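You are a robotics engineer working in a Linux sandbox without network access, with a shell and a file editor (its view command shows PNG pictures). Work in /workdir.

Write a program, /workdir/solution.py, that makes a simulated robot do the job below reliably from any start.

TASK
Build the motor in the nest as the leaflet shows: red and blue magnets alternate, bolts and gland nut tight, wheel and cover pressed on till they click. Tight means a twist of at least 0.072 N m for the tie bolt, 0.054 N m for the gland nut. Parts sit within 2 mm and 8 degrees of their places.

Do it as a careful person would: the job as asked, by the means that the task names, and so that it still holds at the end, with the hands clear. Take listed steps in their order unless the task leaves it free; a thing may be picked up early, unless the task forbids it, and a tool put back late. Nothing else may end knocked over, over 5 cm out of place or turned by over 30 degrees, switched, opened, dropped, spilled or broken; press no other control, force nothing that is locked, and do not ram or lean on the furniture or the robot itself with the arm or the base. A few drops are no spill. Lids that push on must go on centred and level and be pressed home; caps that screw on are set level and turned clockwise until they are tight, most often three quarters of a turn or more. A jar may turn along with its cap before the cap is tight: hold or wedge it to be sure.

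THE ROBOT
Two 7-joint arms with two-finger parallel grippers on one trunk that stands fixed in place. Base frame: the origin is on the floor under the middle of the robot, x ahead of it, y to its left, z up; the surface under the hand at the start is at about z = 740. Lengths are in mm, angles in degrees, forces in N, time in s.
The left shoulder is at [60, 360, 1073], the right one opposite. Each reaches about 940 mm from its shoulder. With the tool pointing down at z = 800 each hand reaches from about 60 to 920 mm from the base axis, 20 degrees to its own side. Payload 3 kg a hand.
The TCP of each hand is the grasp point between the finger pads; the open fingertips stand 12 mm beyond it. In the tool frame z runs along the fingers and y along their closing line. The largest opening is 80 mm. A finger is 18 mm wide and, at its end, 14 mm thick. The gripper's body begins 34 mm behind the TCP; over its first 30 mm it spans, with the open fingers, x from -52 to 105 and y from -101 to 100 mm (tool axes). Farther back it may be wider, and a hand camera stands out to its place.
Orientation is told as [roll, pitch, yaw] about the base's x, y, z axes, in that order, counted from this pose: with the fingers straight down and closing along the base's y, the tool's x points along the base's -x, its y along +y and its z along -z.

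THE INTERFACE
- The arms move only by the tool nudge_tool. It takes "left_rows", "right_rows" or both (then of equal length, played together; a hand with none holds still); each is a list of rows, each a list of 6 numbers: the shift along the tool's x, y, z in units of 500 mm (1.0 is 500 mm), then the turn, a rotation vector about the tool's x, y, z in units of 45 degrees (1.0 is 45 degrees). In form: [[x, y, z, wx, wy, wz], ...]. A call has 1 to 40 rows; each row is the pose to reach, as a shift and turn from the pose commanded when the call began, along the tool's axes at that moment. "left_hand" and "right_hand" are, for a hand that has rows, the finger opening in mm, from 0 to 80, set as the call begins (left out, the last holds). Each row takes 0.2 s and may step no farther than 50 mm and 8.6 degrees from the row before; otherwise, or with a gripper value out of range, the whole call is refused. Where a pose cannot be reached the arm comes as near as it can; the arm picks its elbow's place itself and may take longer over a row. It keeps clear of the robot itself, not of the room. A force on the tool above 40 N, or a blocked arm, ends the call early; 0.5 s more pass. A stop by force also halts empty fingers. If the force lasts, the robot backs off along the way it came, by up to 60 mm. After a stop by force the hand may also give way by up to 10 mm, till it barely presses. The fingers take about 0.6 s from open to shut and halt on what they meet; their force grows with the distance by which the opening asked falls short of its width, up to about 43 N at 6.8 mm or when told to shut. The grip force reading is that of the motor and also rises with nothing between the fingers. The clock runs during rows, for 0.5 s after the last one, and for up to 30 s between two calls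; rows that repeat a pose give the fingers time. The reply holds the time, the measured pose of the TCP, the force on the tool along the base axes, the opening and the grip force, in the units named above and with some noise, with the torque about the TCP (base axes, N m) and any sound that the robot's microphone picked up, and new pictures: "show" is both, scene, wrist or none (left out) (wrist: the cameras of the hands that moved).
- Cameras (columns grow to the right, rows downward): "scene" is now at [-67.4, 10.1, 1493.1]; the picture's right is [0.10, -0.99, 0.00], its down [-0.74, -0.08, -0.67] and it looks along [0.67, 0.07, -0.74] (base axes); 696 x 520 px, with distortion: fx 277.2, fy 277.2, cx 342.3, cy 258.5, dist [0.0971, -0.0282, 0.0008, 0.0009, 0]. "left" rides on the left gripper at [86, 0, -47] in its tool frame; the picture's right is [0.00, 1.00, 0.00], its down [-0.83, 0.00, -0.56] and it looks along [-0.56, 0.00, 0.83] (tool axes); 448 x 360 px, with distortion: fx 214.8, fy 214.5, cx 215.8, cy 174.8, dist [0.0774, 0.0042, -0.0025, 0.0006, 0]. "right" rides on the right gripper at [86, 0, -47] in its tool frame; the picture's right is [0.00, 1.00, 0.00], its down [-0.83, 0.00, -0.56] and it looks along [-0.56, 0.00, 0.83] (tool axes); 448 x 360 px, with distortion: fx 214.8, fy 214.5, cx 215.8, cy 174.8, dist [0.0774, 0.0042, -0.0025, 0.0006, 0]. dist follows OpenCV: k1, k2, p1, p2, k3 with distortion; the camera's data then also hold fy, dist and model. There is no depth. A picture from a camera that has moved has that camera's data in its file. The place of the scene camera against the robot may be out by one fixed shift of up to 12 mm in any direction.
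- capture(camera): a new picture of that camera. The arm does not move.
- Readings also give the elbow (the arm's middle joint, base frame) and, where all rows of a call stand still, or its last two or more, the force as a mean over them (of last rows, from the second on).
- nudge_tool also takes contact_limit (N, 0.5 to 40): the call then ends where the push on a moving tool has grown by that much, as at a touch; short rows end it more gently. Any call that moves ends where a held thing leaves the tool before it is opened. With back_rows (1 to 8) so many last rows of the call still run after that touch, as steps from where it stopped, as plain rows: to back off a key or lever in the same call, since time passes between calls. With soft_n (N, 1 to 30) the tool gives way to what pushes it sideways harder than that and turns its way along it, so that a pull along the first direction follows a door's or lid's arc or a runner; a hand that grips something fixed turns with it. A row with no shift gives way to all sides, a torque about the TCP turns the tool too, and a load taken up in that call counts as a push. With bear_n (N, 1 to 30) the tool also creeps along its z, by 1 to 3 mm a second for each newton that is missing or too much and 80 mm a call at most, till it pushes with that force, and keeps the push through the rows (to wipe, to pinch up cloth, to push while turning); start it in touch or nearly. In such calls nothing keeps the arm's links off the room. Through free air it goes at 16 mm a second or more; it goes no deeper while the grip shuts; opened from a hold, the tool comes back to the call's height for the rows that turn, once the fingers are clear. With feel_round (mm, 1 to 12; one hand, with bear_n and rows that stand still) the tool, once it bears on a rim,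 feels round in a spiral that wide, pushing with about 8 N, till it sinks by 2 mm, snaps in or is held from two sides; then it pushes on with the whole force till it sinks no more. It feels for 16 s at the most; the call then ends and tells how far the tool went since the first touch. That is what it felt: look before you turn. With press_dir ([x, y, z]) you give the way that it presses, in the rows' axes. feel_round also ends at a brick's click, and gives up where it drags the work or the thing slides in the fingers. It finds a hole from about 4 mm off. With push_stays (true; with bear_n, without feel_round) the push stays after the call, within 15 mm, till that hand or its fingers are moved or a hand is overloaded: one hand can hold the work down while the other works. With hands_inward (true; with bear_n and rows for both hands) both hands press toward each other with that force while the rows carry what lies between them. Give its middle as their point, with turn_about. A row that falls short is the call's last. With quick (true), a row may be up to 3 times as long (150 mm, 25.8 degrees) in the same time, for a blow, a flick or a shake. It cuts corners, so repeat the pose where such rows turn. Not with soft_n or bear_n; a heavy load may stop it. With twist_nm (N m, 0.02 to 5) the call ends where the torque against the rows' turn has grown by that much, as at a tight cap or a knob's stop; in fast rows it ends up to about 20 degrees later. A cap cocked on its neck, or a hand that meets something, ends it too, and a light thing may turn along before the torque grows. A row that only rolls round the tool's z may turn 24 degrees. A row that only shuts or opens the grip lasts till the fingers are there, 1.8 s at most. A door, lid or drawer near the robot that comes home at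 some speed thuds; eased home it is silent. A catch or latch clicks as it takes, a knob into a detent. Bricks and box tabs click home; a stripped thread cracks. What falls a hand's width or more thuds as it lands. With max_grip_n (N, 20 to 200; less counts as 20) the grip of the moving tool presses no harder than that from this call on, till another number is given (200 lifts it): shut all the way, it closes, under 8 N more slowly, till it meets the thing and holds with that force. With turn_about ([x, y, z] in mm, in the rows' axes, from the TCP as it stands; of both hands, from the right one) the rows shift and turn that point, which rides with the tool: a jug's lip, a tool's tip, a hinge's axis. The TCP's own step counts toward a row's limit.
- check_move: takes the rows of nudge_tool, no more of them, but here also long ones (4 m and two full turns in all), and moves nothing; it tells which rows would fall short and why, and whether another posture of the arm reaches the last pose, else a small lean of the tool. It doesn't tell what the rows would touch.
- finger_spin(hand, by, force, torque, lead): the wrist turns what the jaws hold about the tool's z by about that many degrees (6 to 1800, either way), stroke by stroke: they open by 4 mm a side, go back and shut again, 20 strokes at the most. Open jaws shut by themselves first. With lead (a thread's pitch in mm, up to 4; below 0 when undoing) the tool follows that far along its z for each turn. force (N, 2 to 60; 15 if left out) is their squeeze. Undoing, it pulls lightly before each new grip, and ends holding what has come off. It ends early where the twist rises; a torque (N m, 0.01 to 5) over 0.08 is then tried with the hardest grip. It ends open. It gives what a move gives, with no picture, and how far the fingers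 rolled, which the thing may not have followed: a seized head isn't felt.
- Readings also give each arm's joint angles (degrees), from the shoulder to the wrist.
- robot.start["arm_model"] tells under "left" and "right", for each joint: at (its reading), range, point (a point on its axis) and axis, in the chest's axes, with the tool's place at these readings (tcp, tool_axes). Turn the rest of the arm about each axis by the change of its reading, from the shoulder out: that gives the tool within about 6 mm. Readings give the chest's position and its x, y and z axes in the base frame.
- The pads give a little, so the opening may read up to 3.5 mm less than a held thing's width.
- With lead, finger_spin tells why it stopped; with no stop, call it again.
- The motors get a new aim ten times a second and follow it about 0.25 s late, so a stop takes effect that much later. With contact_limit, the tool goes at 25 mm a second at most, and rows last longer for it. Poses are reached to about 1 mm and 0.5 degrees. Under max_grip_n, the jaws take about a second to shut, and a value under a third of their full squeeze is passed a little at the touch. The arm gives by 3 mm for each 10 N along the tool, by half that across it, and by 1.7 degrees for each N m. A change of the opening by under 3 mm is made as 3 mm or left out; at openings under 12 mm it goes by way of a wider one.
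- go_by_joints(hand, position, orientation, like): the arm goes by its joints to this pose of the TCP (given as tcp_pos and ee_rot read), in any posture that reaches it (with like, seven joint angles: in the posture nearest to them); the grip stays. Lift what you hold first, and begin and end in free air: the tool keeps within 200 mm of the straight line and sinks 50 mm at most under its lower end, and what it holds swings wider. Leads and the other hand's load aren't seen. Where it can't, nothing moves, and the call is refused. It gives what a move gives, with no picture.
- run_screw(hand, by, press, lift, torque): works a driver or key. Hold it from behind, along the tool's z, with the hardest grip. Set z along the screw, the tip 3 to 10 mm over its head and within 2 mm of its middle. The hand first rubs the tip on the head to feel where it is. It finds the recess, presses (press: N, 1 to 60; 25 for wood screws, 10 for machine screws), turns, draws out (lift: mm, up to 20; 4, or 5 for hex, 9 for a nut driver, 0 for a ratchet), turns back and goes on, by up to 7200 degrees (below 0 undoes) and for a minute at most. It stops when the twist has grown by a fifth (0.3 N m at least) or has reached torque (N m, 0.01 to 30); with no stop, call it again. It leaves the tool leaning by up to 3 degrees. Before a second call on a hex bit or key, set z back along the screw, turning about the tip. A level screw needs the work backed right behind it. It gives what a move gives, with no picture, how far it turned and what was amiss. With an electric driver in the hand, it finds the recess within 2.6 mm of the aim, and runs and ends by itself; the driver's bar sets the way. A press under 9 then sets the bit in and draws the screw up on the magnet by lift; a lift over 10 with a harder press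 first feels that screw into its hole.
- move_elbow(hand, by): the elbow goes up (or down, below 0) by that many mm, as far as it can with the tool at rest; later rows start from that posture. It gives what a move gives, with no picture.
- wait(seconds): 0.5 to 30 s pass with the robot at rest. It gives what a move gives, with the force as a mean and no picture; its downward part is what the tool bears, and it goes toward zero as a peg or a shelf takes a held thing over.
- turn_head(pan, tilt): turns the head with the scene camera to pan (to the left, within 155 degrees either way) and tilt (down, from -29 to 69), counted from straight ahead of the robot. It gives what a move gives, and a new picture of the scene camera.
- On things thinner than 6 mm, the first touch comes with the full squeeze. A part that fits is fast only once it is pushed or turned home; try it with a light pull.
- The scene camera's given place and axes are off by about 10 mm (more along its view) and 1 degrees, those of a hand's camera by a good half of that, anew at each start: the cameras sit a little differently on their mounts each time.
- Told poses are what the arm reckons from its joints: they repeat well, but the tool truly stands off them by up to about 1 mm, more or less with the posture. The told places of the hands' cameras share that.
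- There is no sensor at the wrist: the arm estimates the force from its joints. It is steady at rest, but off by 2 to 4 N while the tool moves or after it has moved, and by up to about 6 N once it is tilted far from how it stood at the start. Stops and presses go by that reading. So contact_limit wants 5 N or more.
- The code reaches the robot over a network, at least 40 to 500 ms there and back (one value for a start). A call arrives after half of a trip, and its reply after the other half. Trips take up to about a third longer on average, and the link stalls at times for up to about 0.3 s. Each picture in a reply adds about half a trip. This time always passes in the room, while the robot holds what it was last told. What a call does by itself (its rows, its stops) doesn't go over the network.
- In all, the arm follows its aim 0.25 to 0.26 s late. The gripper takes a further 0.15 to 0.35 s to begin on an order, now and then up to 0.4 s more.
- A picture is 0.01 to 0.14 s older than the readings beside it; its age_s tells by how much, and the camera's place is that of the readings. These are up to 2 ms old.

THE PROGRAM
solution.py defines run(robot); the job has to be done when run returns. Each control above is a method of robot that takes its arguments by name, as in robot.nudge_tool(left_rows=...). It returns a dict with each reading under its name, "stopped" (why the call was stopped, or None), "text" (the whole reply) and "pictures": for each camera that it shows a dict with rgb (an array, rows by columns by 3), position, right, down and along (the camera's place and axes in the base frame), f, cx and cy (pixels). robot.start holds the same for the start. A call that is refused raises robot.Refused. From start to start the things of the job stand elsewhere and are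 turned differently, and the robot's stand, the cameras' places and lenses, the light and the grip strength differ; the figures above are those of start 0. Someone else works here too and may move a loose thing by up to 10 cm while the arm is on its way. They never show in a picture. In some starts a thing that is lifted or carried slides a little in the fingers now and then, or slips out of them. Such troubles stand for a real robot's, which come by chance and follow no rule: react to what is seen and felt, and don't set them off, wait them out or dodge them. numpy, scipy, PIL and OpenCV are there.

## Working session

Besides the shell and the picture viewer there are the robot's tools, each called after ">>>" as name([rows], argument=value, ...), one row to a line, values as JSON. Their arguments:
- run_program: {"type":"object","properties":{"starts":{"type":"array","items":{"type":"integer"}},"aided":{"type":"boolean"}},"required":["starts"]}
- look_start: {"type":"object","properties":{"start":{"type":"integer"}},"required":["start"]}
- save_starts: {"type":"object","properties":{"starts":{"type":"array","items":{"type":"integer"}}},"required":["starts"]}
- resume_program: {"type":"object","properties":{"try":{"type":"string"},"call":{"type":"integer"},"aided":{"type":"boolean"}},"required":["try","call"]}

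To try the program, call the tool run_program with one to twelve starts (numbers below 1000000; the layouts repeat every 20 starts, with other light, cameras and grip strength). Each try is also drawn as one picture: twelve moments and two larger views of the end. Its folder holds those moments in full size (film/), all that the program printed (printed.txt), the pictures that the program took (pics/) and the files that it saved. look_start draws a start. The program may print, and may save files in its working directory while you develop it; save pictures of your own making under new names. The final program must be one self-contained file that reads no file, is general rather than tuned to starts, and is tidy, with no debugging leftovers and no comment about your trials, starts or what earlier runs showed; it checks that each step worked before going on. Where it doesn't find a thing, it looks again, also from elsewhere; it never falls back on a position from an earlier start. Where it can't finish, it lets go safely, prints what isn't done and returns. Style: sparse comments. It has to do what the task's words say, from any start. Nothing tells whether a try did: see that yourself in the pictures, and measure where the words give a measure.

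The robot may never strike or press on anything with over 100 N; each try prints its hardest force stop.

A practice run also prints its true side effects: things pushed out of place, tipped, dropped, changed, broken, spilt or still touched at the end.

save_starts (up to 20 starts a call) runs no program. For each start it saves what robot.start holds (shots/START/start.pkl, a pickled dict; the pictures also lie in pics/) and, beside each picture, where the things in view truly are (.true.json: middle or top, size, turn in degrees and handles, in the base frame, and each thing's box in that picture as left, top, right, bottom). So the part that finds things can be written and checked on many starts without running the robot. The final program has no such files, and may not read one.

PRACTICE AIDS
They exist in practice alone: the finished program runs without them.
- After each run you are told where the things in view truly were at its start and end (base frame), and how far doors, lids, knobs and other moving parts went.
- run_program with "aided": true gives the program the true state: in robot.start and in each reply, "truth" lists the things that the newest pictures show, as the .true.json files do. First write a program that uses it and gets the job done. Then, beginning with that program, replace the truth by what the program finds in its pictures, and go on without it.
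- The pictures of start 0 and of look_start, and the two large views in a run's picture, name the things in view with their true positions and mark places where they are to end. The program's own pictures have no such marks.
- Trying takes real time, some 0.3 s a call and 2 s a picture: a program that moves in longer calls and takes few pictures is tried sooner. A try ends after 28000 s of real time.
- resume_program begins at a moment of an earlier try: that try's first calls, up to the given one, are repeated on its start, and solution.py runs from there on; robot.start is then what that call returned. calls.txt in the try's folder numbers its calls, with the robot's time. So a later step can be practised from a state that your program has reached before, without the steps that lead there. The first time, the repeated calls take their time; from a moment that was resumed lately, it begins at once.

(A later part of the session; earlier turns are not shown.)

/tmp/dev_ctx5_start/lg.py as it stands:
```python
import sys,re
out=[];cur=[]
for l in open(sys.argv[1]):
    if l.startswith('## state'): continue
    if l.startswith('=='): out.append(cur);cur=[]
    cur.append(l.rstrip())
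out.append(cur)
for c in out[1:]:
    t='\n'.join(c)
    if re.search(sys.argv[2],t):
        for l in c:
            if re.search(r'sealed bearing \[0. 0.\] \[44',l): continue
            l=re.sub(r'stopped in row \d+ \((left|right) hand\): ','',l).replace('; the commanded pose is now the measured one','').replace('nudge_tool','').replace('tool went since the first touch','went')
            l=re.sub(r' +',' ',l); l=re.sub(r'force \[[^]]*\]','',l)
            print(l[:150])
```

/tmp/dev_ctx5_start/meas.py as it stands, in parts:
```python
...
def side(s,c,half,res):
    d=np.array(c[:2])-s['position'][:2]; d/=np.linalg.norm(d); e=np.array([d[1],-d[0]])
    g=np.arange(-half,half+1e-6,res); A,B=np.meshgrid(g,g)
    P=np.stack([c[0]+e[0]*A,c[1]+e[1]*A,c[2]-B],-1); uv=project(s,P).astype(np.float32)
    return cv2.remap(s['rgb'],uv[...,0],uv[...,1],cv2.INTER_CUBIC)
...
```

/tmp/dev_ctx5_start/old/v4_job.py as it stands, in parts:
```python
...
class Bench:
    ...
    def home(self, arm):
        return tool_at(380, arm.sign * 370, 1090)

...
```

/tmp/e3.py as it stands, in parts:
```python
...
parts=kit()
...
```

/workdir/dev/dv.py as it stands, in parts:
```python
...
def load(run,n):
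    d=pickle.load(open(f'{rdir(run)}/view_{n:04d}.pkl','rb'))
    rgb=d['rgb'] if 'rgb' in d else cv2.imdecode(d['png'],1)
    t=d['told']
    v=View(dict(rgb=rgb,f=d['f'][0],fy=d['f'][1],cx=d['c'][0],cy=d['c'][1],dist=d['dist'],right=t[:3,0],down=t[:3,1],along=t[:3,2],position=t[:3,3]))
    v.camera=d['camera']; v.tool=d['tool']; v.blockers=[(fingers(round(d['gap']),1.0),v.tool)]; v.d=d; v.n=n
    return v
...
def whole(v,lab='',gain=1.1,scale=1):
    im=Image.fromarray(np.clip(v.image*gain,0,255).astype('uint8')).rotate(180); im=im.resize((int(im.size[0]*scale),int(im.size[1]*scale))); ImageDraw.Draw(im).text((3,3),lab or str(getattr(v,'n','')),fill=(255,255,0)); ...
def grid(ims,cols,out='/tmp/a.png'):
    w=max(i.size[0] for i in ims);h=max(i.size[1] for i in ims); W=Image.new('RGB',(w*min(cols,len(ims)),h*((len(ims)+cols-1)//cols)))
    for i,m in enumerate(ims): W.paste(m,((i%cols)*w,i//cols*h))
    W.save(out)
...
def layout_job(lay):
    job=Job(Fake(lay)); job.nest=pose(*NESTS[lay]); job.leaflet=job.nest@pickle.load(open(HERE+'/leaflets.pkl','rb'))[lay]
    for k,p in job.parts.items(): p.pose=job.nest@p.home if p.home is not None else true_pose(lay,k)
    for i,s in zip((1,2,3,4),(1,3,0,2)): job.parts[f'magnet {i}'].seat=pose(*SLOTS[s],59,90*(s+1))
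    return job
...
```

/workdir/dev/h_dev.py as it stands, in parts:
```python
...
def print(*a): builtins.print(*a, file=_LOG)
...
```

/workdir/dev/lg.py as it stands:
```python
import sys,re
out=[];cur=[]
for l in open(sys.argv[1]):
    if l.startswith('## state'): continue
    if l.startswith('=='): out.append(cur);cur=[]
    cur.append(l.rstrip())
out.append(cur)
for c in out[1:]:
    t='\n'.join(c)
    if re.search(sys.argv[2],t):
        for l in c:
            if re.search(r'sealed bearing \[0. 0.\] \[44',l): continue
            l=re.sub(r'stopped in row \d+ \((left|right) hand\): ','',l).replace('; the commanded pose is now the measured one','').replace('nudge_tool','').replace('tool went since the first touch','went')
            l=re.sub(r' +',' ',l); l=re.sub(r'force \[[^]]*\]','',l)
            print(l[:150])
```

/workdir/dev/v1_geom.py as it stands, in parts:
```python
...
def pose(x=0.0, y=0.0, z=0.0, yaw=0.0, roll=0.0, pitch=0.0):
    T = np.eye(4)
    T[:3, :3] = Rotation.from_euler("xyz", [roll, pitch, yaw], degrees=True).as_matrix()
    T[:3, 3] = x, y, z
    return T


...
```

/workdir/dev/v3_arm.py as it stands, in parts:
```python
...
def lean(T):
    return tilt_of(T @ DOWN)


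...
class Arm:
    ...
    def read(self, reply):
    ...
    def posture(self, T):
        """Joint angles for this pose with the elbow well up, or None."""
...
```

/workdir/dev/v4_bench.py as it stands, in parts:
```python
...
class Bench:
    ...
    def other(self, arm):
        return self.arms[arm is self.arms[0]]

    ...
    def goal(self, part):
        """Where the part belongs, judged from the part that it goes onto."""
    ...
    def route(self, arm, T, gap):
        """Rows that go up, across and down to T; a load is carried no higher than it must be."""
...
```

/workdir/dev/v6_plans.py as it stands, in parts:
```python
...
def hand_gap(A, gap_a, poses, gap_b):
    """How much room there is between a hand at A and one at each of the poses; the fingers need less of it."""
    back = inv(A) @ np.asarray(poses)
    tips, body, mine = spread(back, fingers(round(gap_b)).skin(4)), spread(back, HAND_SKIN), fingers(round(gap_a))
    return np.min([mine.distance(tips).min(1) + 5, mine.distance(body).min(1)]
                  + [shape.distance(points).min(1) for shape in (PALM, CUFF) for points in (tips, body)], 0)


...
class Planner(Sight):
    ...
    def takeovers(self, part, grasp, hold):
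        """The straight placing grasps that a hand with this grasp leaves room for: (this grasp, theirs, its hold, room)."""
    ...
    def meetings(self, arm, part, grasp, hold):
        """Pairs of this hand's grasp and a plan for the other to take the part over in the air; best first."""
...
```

```bash
cd /workdir/dev; cat > /tmp/t5.py <<'E'
exec(open('/workdir/dev/dv.py').read())
import sys
def prep(lay,name):
    job=layout_job(lay)
    for k,p in job.parts.items():
        if k==name: break
        if k!='driver': p.pose=job.goal(p); p.fitted=True
    for a in job.arms: a.aim=a.told=a.home.copy()
    return job
def try_hand(job,part,plan):
    arm=plan.arm; other=job.other(arm); keep=part.pose; part.pose=None
    M=job.meetings(arm,part,plan.grasp,plan.hold); why=[]
    for grasp,q in M[:60]:
        A,B=q.pose@grasp,q.pose@q.grasp
        po=[a.posture(T) is not None for a,T in ((arm,A),(other,B),(other,B@pose(z=-110)))]
        if not all(po): why.append('P'+''.join(str(int(x)) for x in po)); continue
        try: g=hand_gap(A,plan.hold.width,job.route(other,B@pose(z=-110),80),80).min()
        except Trouble: why.append('T'); continue
        if g>25: part.pose=keep; return f'ok#{len(why)} z{q.pose[2,3]-740:.0f} l{lean(A):.0f}/{lean(B):.0f}'
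        why.append('G')
    part.pose=keep
    return f'NO {len(M)} {sorted(set(why))} take={len(list(job.takeovers(part,plan.grasp,plan.hold)))}'
if __name__=='__main__':
 for lay in map(int,sys.argv[1:]):
  for name in ('flange','balance ring','stator','shield','hall board','cover','gland nut'):
    job=prep(lay,name); p=job.parts[name]; out=[]
    for y in (220,-220):
        p.pose=job.nest@pose(-150,y,0)@p.flip
        picks=job.picks(p,True)
        if not picks: out.append('nopick'); continue
        plan=next((q for q in picks[:300] if any(job.takeovers(p,q.grasp,q.hold))),picks[0])
        out.append(plan.arm.side[0]+f' {lean(plan.pose@plan.grasp):.0f} '+try_hand(job,p,plan))
    print(lay,job.nest[:2,3],name,out,flush=True)
E
OMP_NUM_THREADS=1 python3 /tmp/t5.py 9 16 & OMP_NUM_THREADS=1 python3 /tmp/t5.py 2 11; wait
```

```text
2 [720. -50.] flange ['l 0 NO 0 [] take=2', 'r 0 NO 0 [] take=2']
9 [620. 100.] flange ['l 10 NO 0 [] take=2', 'r 0 NO 0 [] take=2']
9 [620. 100.] balance ring ['l 10 NO 0 [] take=20', 'r 0 NO 0 [] take=20']
2 [720. -50.] balance ring ['l 0 NO 0 [] take=22', 'r 0 NO 0 [] take=22']
9 [620. 100.] stator ['l 0 NO 0 [] take=6', 'r 0 NO 0 [] take=6']
2 [720. -50.] stator ['l 0 NO 0 [] take=6', 'r 0 NO 0 [] take=6']
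9 [620. 100.] shield ['l 0 NO 0 [] take=2', 'r 0 NO 0 [] take=2']
2 [720. -50.] shield ['l 0 NO 0 [] take=2', 'r 0 NO 0 [] take=2']
9 [620. 100.] hall board ['l 0 NO 0 [] take=12', 'r 0 NO 0 [] take=14']
2 [720. -50.] hall board ['l 0 NO 0 [] take=12', 'r 0 NO 0 [] take=12']
2 [720. -50.] cover ['l 0 NO 0 [] take=16', 'r 0 NO 0 [] take=16']
9 [620. 100.] cover ['l 0 NO 0 [] take=16', 'r 0 NO 0 [] take=14']
2 [720. -50.] gland nut ['l 0 NO 0 [] take=8', 'r 0 NO 0 [] take=8']
9 [620. 100.] gland nut ['l 0 NO 0 [] take=8', 'r 0 NO 0 [] take=10']
11 [670. 150.] flange ['l 0 NO 0 [] take=2', 'r 0 NO 0 [] take=2']
16 [570. -50.] flange ['l 0 NO 0 [] take=2', 'r 0 NO 0 [] take=2']
16 [570. -50.] balance ring ['l 0 NO 0 [] take=20', 'r 0 NO 0 [] take=20']
11 [670. 150.] balance ring ['l 0 NO 0 [] take=20', 'r 0 NO 0 [] take=20']
16 [570. -50.] stator ['l 0 NO 0 [] take=6', 'r 0 NO 0 [] take=6']
11 [670. 150.] stator ['l 0 NO 0 [] take=6', 'r 0 NO 0 [] take=6']
16 [570. -50.] shield ['l 0 NO 0 [] take=2', 'r 0 NO 0 [] take=2']
11 [670. 150.] shield ['l 0 NO 0 [] take=2', 'r 0 NO 0 [] take=2']
16 [570. -50.] hall board ['l 0 NO 0 [] take=14', 'r 0 NO 0 [] take=12']
11 [670. 150.] hall board ['l 0 NO 0 [] take=14', 'r 0 NO 0 [] take=14']
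16 [570. -50.] cover ['l 0 NO 0 [] take=14', 'r 0 NO 0 [] take=16']
11 [670. 150.] cover ['l 0 NO 0 [] take=14', 'r 0 NO 0 [] take=14']
16 [570. -50.] gland nut ['l 0 NO 0 [] take=10', 'r 0 NO 0 [] take=8']
11 [670. 150.] gland nut ['l 0 NO 0 [] take=10', 'r 0 NO 0 [] take=10']
```

```bash
cd /workdir/dev; python3 lg.py ../runs/036_start329/log.txt '== (fit washer|tighten|fit shield)' | cut -c1-130 | head -90
```

```text
== fit washer t=1484
 confirm v487 True 0.95 [-0.25 0.08 -0.01 -0.04 0.01 -0. ] (80.7,385.1,17.0 y-0.0 t0.0) TRUE[80, 385, 18] z17..19 y-90 t0
 confirm v488 True 0.72 [-0.05 -0.33 0.06 0.1 -0.21 0. ] (79.7,384.8,17.1 y0.0 t0.2) TRUE[80, 385, 18] z17..19 y-90 t0
 confirm v488 True 0.84 [ 0.02 -0.11 -0.19 -0.01 -0.14 0. ] (80.8,385.0,16.8 y0.0 t0.1) TRUE[80, 385, 18] z17..19 y-90 t0
 gripped left (-0.2,-0.0,7.2 y15.0 t179.7) lean 0 cost 2 gap 22.1 j [ 3. 46. -15. 101. 19. 35. -7.]
DROPPED washer row 5 of 22 at (58.4,275.5,43.8 y-12.4 t0.1)
 recognise v499 203 0.76 (43.2,314.5,-0.1 y-0.1 t0.1) TRUE[43, 314, 1] z0..2 y-54 t180
 FOUND washer (43.2,314.5,-0.1 y-0.1 t0.1) TRUE[43, 314, 1] z0..2 y-54 t180
 confirm v502 True 0.75 [ 0.18 0.09 0.05 -0.07 0.02 -0. ] (43.4,314.6,-0.1 y-0.1 t0.2) TRUE[43, 314, 1] z0..2 y-54 t180
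 confirm v503 True 0.56 [ 0.5 0.11 0.13 0.03 -0.09 0.01] (41.9,314.7,0.1 y-0.1 t0.2) TRUE[43, 314, 1] z0..2 y-54 t180
 confirm v503 True 0.6 [ 0.89 -0.25 -0.66 0.04 -0.27 0.03] (43.3,314.3,-0.7 y-0.1 t0.3) TRUE[43, 314, 1] z0..2 y-54 t180
 gripped left (-0.5,-0.0,13.1 y-0.0 t179.8) lean 0 cost 14 gap 22.8 j [ 15. 42. -19. 112. 26. 30. -22.]
 in hand v507 0.91 0 [ 0.04 0.12 -0.37 0. -2.08 -0. ] load (0.0,0.5,135.5 y-29.5 t0.3) TRUE[0, 1, 138] z137..138 y-83 t180
 lowered to 0.1 (0.3,0.3,105.1 y-29.5 t0.3) 
 sunk [-0. 0.1 0.1]
 pressed -7.6
 inspect v518 False 0.3 [0.2 0.17 0.46 0. 0. 0. ] | rival 0.36 (2.3,0.6,120.2 y-29.4 t12.0) TRUE[0, 0, 98] z97..99 y-83 t180 | bas
the washer does not sit in its place
 confirm v523 False 0.33 [ 0.56 0.24 -0.29 0. 0.03 -0. ] (4.2,0.4,104.7 y0.3 t0.5) TRUE[0, 0, 98] z97..99 y-83 t180
 recognise v526 1 0.0 (-60.5,-145.8,26.2 y179.8 t66.0)
 recognise v531 1 0.0 (-51.5,-110.6,27.6 y57.9 t90.0)
 recognise v535 1 0.0 (-46.1,-106.5,17.4 y179.9 t180.0)
 recognise v539 1 0.0 (-54.3,-109.5,16.0 y-0.1 t0.0)
 recognise v561 13 0.32 (-42.0,6.5,17.6 y-179.8 t90.0) TRUE[0, 0, 98] z97..99 y-83 t180
 recognise v565 5 0.16 (-42.4,-23.2,17.6 y175.6 t90.0)
 recognise v569 2 0.4 (-45.2,10.7,17.6 y0.1 t90.0)
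 recognise v573 1 0.0 (-60.7,-13.2,16.5 y-1.2 t100.0)
 recognise v578 1 0.0 (-45.3,-26.9,16.3 y-1.4 t83.8)
 FOUND washer (-45.2,10.7,17.6 y0.1 t90.0)
no hand can get at the washer
no hand can get at the washer
no hand can get at the washer
== fit shield t=1830
 confirm v583 True 0.85 [ 0.13 -0.1 -0.02 -0.17 0.15 0. ] (-24.6,362.9,0.1 y80.6 t0.1) TRUE[-25, 363, 12] z0..23 y-99 t0
 confirm v584 True 0.7 [-0.07 0.06 0.34 -0.02 -0.38 -0.01] (-24.6,362.9,0.4 y80.6 t0.3) TRUE[-25, 363, 12] z0..23 y-99 t0
 confirm v584 True 0.76 [-0.01 0.1 0.34 -0.04 -0.41 0.01] (-24.5,363.0,0.4 y80.6 t0.3) TRUE[-25, 363, 12] z0..23 y-99 t0
 gripped left (0.0,0.1,14.6 y-90.0 t180.0) lean 0 cost 2 gap 59.5 j [ 16. 37. -23. 124. 34. 25. -44.]
 in hand v588 0.59 0 [ 0.03 0.2 -0.12 0.09 -0.16 -0.09] load (-0.8,0.3,136.9 y89.9 t0.3) TRUE[-1, 0, 148] z136..161 y-90 t1
 lowered to 0.2 (0.2,0.8,97.8 y89.9 t0.3) 
 sunk [0.2 0.7 0.3]
 inspect v593 True 0.77 [ 0.05 0.62 -0.13 0.37 -0.04 -0.13] | rival 0.75 (0.0,0.7,97.2 y89.8 t0.2) TRUE[0, 1, 109] z97..120 y-90 t
== tighten bolt 1 t=2155
 confirm v686 True 0.74 [-1.1 0.1 0. 0.21 0.47 -0.16] (99.6,-306.0,5.0 y-0.6 t0.9)
 confirm v687 True 0.73 [-0.02 -0.15 -0.05 -0.26 -0.09 0.31] (99.7,-307.6,4.9 y-0.3 t0.9) TRUE[102, -306, 159] z91..227 y-91 t1
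 confirm v687 True 0.65 [-0.22 -0.82 0.1 -0.13 0.08 1.02] (99.2,-307.0,5.1 y0.4 t1.0) TRUE[102, -306, 159] z91..227 y-91 t1
 gripped right (0.3,0.0,199.3 y-0.0 t180.0) lean 1 cost 3 gap 42.2 j [ 32. 33. -23. 93. 14. 58. 4.]
 in hand v691 0.65 0 [-0. -0.06 0.39 0.13 -0.05 0.29] load (22.9,23.6,134.5 y29.8 t0.2)
 [693 run_screw] heard: click | turned: 0.0 | stopped: the twist has grown
== tighten bolt 2 t=2200
 in hand v694 0.63 0 [-0.03 -0.18 0.37 0.44 0.87 -0.38] load (-25.9,21.6,135.4 y30.1 t0.9)
 [696 run_screw] heard: click | turned: 0.0 | stopped: the twist has grown
== tighten bolt 3 t=2230
 in hand v697 0.67 0 [-0.06 0.03 -0.12 -0.05 -0.01 -0.03] load (-23.4,-22.7,136.2 y29.9 t0.2) TRUE[-24, -23, 291] z224..358 y-60 t
 [699 run_screw] turned: 0.0 | stopped: it turns freely and follows no thread
 in hand v700 0.67 0.66 [-0.11 0.04 -0.03 -0.2 -0.89 0.18] load (-23.1,-18.6,135.7 y29.9 t1.0) TRUE[-25, -21, 290] z223..358 y-60 
 [702 run_screw] turned: 0.0 | stopped: no touch within 4 cm
 in hand v703 0.68 0.67 [-0.07 0.01 0.05 0. -0.02 0.05] load (-22.3,-24.9,135.2 y29.9 t0.3) TRUE[-22, -25, 290] z222..357 y-60 t0
 [705 run_screw] turned: 0.0 | stopped: no touch within 4 cm
 in hand v706 0.67 0.66 [-0.06 -0.01 0.05 -0. 0.03 0.06] load (-21.8,-19.2,134.6 y29.8 t0.4) TRUE[-21, -19, 289] z222..356 y-60 t0
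 [708 run_screw] turned: 0.0 | stopped: no touch within 4 cm
 in hand v709 0.67 0.68 [-0.04 0.02 0. 0.02 0.05 0.04] load (-27.7,-23.2,135.1 y30.3 t0.3) TRUE[-27, -23, 289] z222..357 y-60 t0
 [711 run_screw] turned: 0.0 | stopped: no touch within 4 cm
the bolt 3 is not tight
 in hand v712 0.67 0 [-0.04 -0.01 -0.05 0. 0.03 0.06] load (-23.4,-22.8,134.7 y29.8 t0.2) TRUE[-23, -23, 289] z222..356 y-60 t0
 [714 run_screw] turned: 0.0 | stopped: no touch within 4 cm
 in hand v715 0.67 0.68 [-0.02 -0.03 -0.01 -0. -0.04 0.06] load (-25.0,-21.9,134.7 y29.8 t0.1) TRUE[-25, -22, 289] z222..356 y-60 
 [717 run_screw] turned: 0.0 | stopped: no touch within 4 cm
 in hand v718 0.68 0.68 [-0.07 0.03 -0.07 0.02 0.13 0.03] load (-23.6,-25.9,134.8 y29.8 t0.2) TRUE[-23, -26, 289] z222..356 y-60 t
 [720 run_screw] turned: 0.0 | stopped: no touch within 4 cm
 in hand v721 0.67 0.66 [-0.03 0.01 0.09 0.02 -0. 0.03] load (-21.9,-19.7,134.2 y30.2 t0.2) TRUE[-22, -19, 289] z222..356 y-60 t0
 [723 run_screw] turned: 0.0 | stopped: no touch within 4 cm
 in hand v724 0.66 0.66 [-0.04 -0.01 -0.03 0.01 0.06 0.07] load (-27.2,-23.8,135.3 y30.2 t0.2) TRUE[-27, -24, 290] z223..357 y-60 
 [726 run_screw] turned: 0.0 | stopped: no touch within 4 cm
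the bolt 3 is not tight
 in hand v727 0.67 0 [-0.02 -0.01 -0.04 -0.01 -0.02 -0.06] load (-23.9,-22.7,135.2 y29.7 t0.1) TRUE[-24, -23, 290] z223..357 y-60 
 [729 run_screw] turned: 0.0 | stopped: no touch within 4 cm
 in hand v730 0.68 0.67 [-0.04 0.02 0. 0.02 -0.01 -0.05] load (-25.6,-20.7,134.9 y30.2 t0.4) TRUE[-27, -21, 289] z222..357 y-59 t1
 [732 run_screw] turned: 0.0 | stopped: no touch within 4 cm
 in hand v733 0.68 0.67 [-0.03 -0.02 -0.04 -0.05 0.02 -0.07] load (-23.5,-25.2,134.5 y30.0 t0.2) TRUE[-24, -26, 289] z222..356 y-6
 [735 run_screw] turned: 0.0 | stopped: no touch within 4 cm
 in hand v736 0.67 0.66 [-0.04 0.03 -0.05 -0. 0.01 0.15] load (-21.9,-19.0,134.6 y29.9 t0.2) TRUE[-22, -18, 289] z222..356 y-60 t0
 [738 run_screw] turned: 0.0 | stopped: no touch within 4 cm
 in hand v739 0.67 0.67 [-0.01 -0.01 -0. -0.03 -0.04 0.06] load (-27.6,-23.5,135.0 y29.8 t0.1) TRUE[-28, -23, 289] z222..356 y-60 
 [741 run_screw] turned: 0.0 | stopped: no touch within 4 cm
the bolt 3 is not tight
 in hand v742 0.66 0 [-0.02 -0. 0.06 0.01 0.03 0.07] load (-23.9,-23.2,135.1 y30.3 t0.3) TRUE[-24, -24, 289] z222..357 y-60 t1
 [744 run_screw] turned: 0.0 | stopped: no touch within 4 cm
 in hand v745 0.66 0.67 [-0.03 0.02 0.05 0.01 0.05 0.08] load (-25.5,-20.9,134.7 y29.8 t0.1) TRUE[-26, -20, 289] z222..356 y-60 t0
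 [747 run_screw] turned: 0.0 | stopped: no touch within 4 cm
 in hand v748 0.68 0.67 [ 0.01 -0.01 0.08 -0.04 -0.02 -0.05] load (-23.3,-25.3,134.7 y29.9 t0.1) TRUE[-23, -25, 289] z222..356 y-6
```

```bash
cd /workdir/dev; python3 lg.py ../runs/036_start329/log.txt '== (fit bolt|fit rear|fit stator)' | grep -v confirm | cut -c1-150 | head -70; python3 - <<'E'
exec(open('/workdir/dev/dv.py').read())
r='036_start329'
grid([whole(load(r,n)) for n in (691,694,697,700)],2)
for n in (691,694,697,700):
    v=load(r,n); print(n,[(t['name'][-10:],np.round(np.array(t['centre'])-v.d['nest'][:3,3]).tolist(),t['tilt']) for t in v.d['truth'] if any(k in t['name'] for k in ('bolt','shield','flange'))])
E
```

```text
== fit stator t=1306
 gripped left (0.9,-0.0,51.1 y0.0 t179.7) lean 1 cost 3 gap 59.5 j [ -8. 19. 15. 147. -16. 15. -98.]
DROPPED stator row 5 of 23 at (-95.9,137.2,78.2 y-90.6 t0.5)
 recognise v445 8211 0.68 (-97.1,140.4,-0.1 y42.3 t0.3) TRUE[-97, 142, 26] z0..52 y177 t0
 FOUND stator (-97.1,140.4,-0.1 y-92.7 t0.3) TRUE[-97, 142, 26] z0..52 y177 t0
the stator is not where it was
 recognise v455 8371 0.64 (-113.3,216.3,0.0 y42.1 t0.3) TRUE[-114, 218, 26] z0..52 y177 t0
 FOUND stator (-113.3,216.3,0.0 y-92.9 t0.3) TRUE[-114, 218, 26] z0..52 y177 t0
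 gripped left (0.1,-0.0,51.1 y-0.0 t179.8) lean 0 cost 3 gap 59.5 j [ 1. 19. 4. 146. -5. 15. -84.]
 in hand v464 0.68 0 [-0.26 0.24 -0.34 0.12 -0.57 -0.01] load (0.9,-0.0,135.6 y0.2 t0.2) TRUE[-1, 0, 162] z136..188 y-90 t0
 lowered to 0.3 (0.2,0.4,47.8 y-0.2 t0.1) 
 sunk [0.2 0.3 0.3]
 inspect v469 True 0.75 [0.78 0.57 0.44 0.07 0.03 0.11] | rival 0.75 (0.8,0.6,48.0 y0.1 t0.1) TRUE[-2, 0, 74] z48..100 y-90 t0 | base None
== fit rear bearing t=1441
 gripped left (-0.2,-0.0,10.9 y-0.0 t179.9) lean 1 cost 2 gap 25.2 j [ 7. 42. -8. 105. 10. 32. -7.]
 in hand v475 0.66 0 [-0.04 0.23 -0.28 -0.07 0.09 -0. ] load (1.5,-0.1,135.7 y-29.3 t0.3) TRUE[1, 0, 140] z136..145 y-117 t1
 lowered to 0.0 (0.4,0.3,101.4 y-29.3 t0.3) 
 sunk [-0.1 0.3 4.4]
 pressed -7.6
 inspect v486 True 0.5 [-0.46 0.56 -0.43 -0.07 0.09 0. ] | rival 0.49 (0.8,1.3,97.5 y-29.4 t12.4) TRUE[0, 0, 93] z89..97 y-118 t0 | base (0.0,-0.4,12.
== fit bolt 1 t=1864
 gripped left (-0.1,0.3,54.9 y-75.0 t179.9) lean 0 cost 3 gap 3.4 j [ 37. 58. -14. 71. 15. 53. -54.]
 in hand v599 0.61 0 [ 0. 0.14 -0.28 -0.77 0.13 -0. ] load (23.3,24.5,119.2 y120.1 t0.5) TRUE[23, 24, 154] z119..189 y31 t0
 lowered to -0.3 (23.3,24.3,67.6 y119.7 t0.5) 
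 sunk [-0.1 -0.4 20.4]
 inspect v605 True 0.62 [ 0.26 0.25 0.32 0.08 -0.63 -0.04] | rival 0.54 (20.3,22.9,49.7 y119.9 t1.0) TRUE[23, 24, 82] z47..117 y30 t0 | base (-0.2,0.7
== fit bolt 2 t=1901
 gripped left (-1.0,0.6,55.4 y-30.0 t179.9) lean 0 cost 3 gap 3.4 j [ 37. 62. -11. 63. 11. 56. -4.]
 in hand v611 0.71 0 [-0. 0.24 -0.37 0.23 0.31 -0.01] load (-23.2,24.5,118.8 y0.0 t0.2) TRUE[-23, 25, 154] z119..189 y-91 t0
 lowered to -0.4 (-22.8,23.9,66.9 y-0.1 t0.4) 
 sunk [ 0.6 -0.4 19.9]
 inspect v616 True 0.76 [ 0.15 -0.66 -0.46 -0.28 -0.07 -0. ] | rival 0.78 (-23.5,23.8,47.1 y0.1 t0.2) TRUE[-24, 24, 82] z47..117 y-92 t0 | base (0.1,0
== fit bolt 3 t=1936
 gripped right (-0.1,-0.1,55.7 y30.0 t179.9) lean 0 cost 3 gap 3.4 j [27. 52. -4. 80. 4. 48. -8.]
DROPPED bolt 3 row 6 of 19 at (71.2,-126.8,70.1 y3.9 t0.4)
 recognise v632 253 0.62 (44.3,-138.8,4.4 y-153.5 t89.9) TRUE[13, -155, 3] z-4..11 y-64 t88
 FOUND bolt 3 (44.3,-138.8,4.4 y-153.5 t89.9) TRUE[13, -155, 3] z-4..11 y-64 t88
 gripped left (8.9,0.0,15.9 y180.0 t95.2) lean 5 cost 39 gap 2.6 j [ 15. 58. 25. 83. -38. 45. -95.]
 held v644 0.59 [ 1.82 0.46 -4.7 0.29 -0.41 -0. ] leans 45.0 42.0 (-222.2,-90.7,55.4 y71.5 t42.5) TRUE[-224, -118, 81] z50..112 y-58 t40
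 gripped right (-0.3,0.1,55.4 y-15.0 t179.8) lean 42 cost 27 gap 3.4 j [ 94. 21. -52. 145. 110. 45. -110.]
 HANDED (-221.9,-91.1,55.2 y71.6 t42.3)
 in hand v655 0.5 0 [-0.01 0.12 -0.81 -0.32 -0.39 -0. ] load (-23.4,-22.2,119.0 y60.0 t0.2) TRUE[-26, -24, 157] z121..192 y-76 t2
 [657 ] row 1 (right): touch
 lowered to 40.0 (-23.1,-23.3,107.3 y60.1 t0.3) 
 [660 ] the right went: [-3.6, -3.8, -41.1] | row 4 (right): it sank and bears again, or is held from two sides
 MISSED [-2.9 -3.5 66.9]
 in hand v664 0.48 SLID [ 0. 0.16 -0.22 -0.74 -0.34 -0. ] load (-23.4,-22.1,117.9 y60.0 t0.7) TRUE[-27, -26, 155] z119..190 y-73 t6
 [666 ] row 2 (right): touch
 [667 ] row 2 (right): touch
 [668 ] row 2 (right): touch
 lowered to 2.8 (-25.1,-23.7,71.6 y59.6 t0.7) 
 sunk [-1.2 -1.8 19.8]
 inspect v673 True 0.39 [ 0.2 -0.29 0.18 -0.6 0.74 -0.04] | rival 0.45 (-29.1,-28.5,49.7 y59.9 t7.8) TRUE[-30, -29, 79] z44..114 y-54 t1 | base (0.6,0
== fit bolt 4 t=2118
 gripped right (0.4,-0.4,55.4 y-45.0 t179.9) lean 1 cost 11 gap 3.4 j [ 50. 58. -38. 83. 42. 54. 45.]
 in hand v679 0.55 0 [-0. 0.1 0.21 -0.43 -0.16 0. ] load (23.6,-22.2,119.2 y0.1 t0.6) TRUE[24, -23, 154] z119..190 y-89 t0
 lowered to 0.1 (24.3,-22.5,67.6 y0.1 t0.7) 
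 sunk [-0.2 -0.2 20.7]
 inspect v685 True 0.51 [ 0.78 -0.12 0.59 -0.69 -0.42 -0.06] | rival 0.57 (27.2,-20.9,49.5 y-0.1 t3.4) TRUE[24, -23, 82] z47..117 y-90 t0 | base (1.2,
691 [('ont flange', [-0.0, -0.0, 44.0], 0), ('ear shield', [1.0, 1.0, 109.0], 0), ('tie bolt', [24.0, 24.0, 82.0], 0), ('tie bolt', [-23.0, 24.0, 82.0], 0), ('tie bolt', [-30.0, -29.0, 79.0], 1), ('tie bolt', [24.0, -23.0, 82.0], 0)]
694 [('ont flange', [-0.0, -0.0, 44.0], 0), ('ear shield', [-0.0, -0.0, 109.0], 0), ('tie bolt', [23.0, 23.0, 79.0], 0), ('tie bolt', [-24.0, 23.0, 82.0], 0), ('tie bolt', [-30.0, -30.0, 79.0], 1), ('tie bolt', [23.0, -24.0, 82.0], 0)]
697 [('ont flange', [-0.0, -0.0, 44.0], 0), ('ear shield', [-0.0, -0.0, 109.0], 0), ('tie bolt', [-23.0, 23.0, 79.0], 0), ('tie bolt', [-30.0, -29.0, 79.0], 1), ('tie bolt', [23.0, -24.0, 82.0], 0)]
700 [('ont flange', [80.0, 75.0, 70.0], 138), ('ear shield', [109.0, 43.0, 22.0], 138), ('tie bolt', [152.0, -95.0, 3.0], 88)]
```

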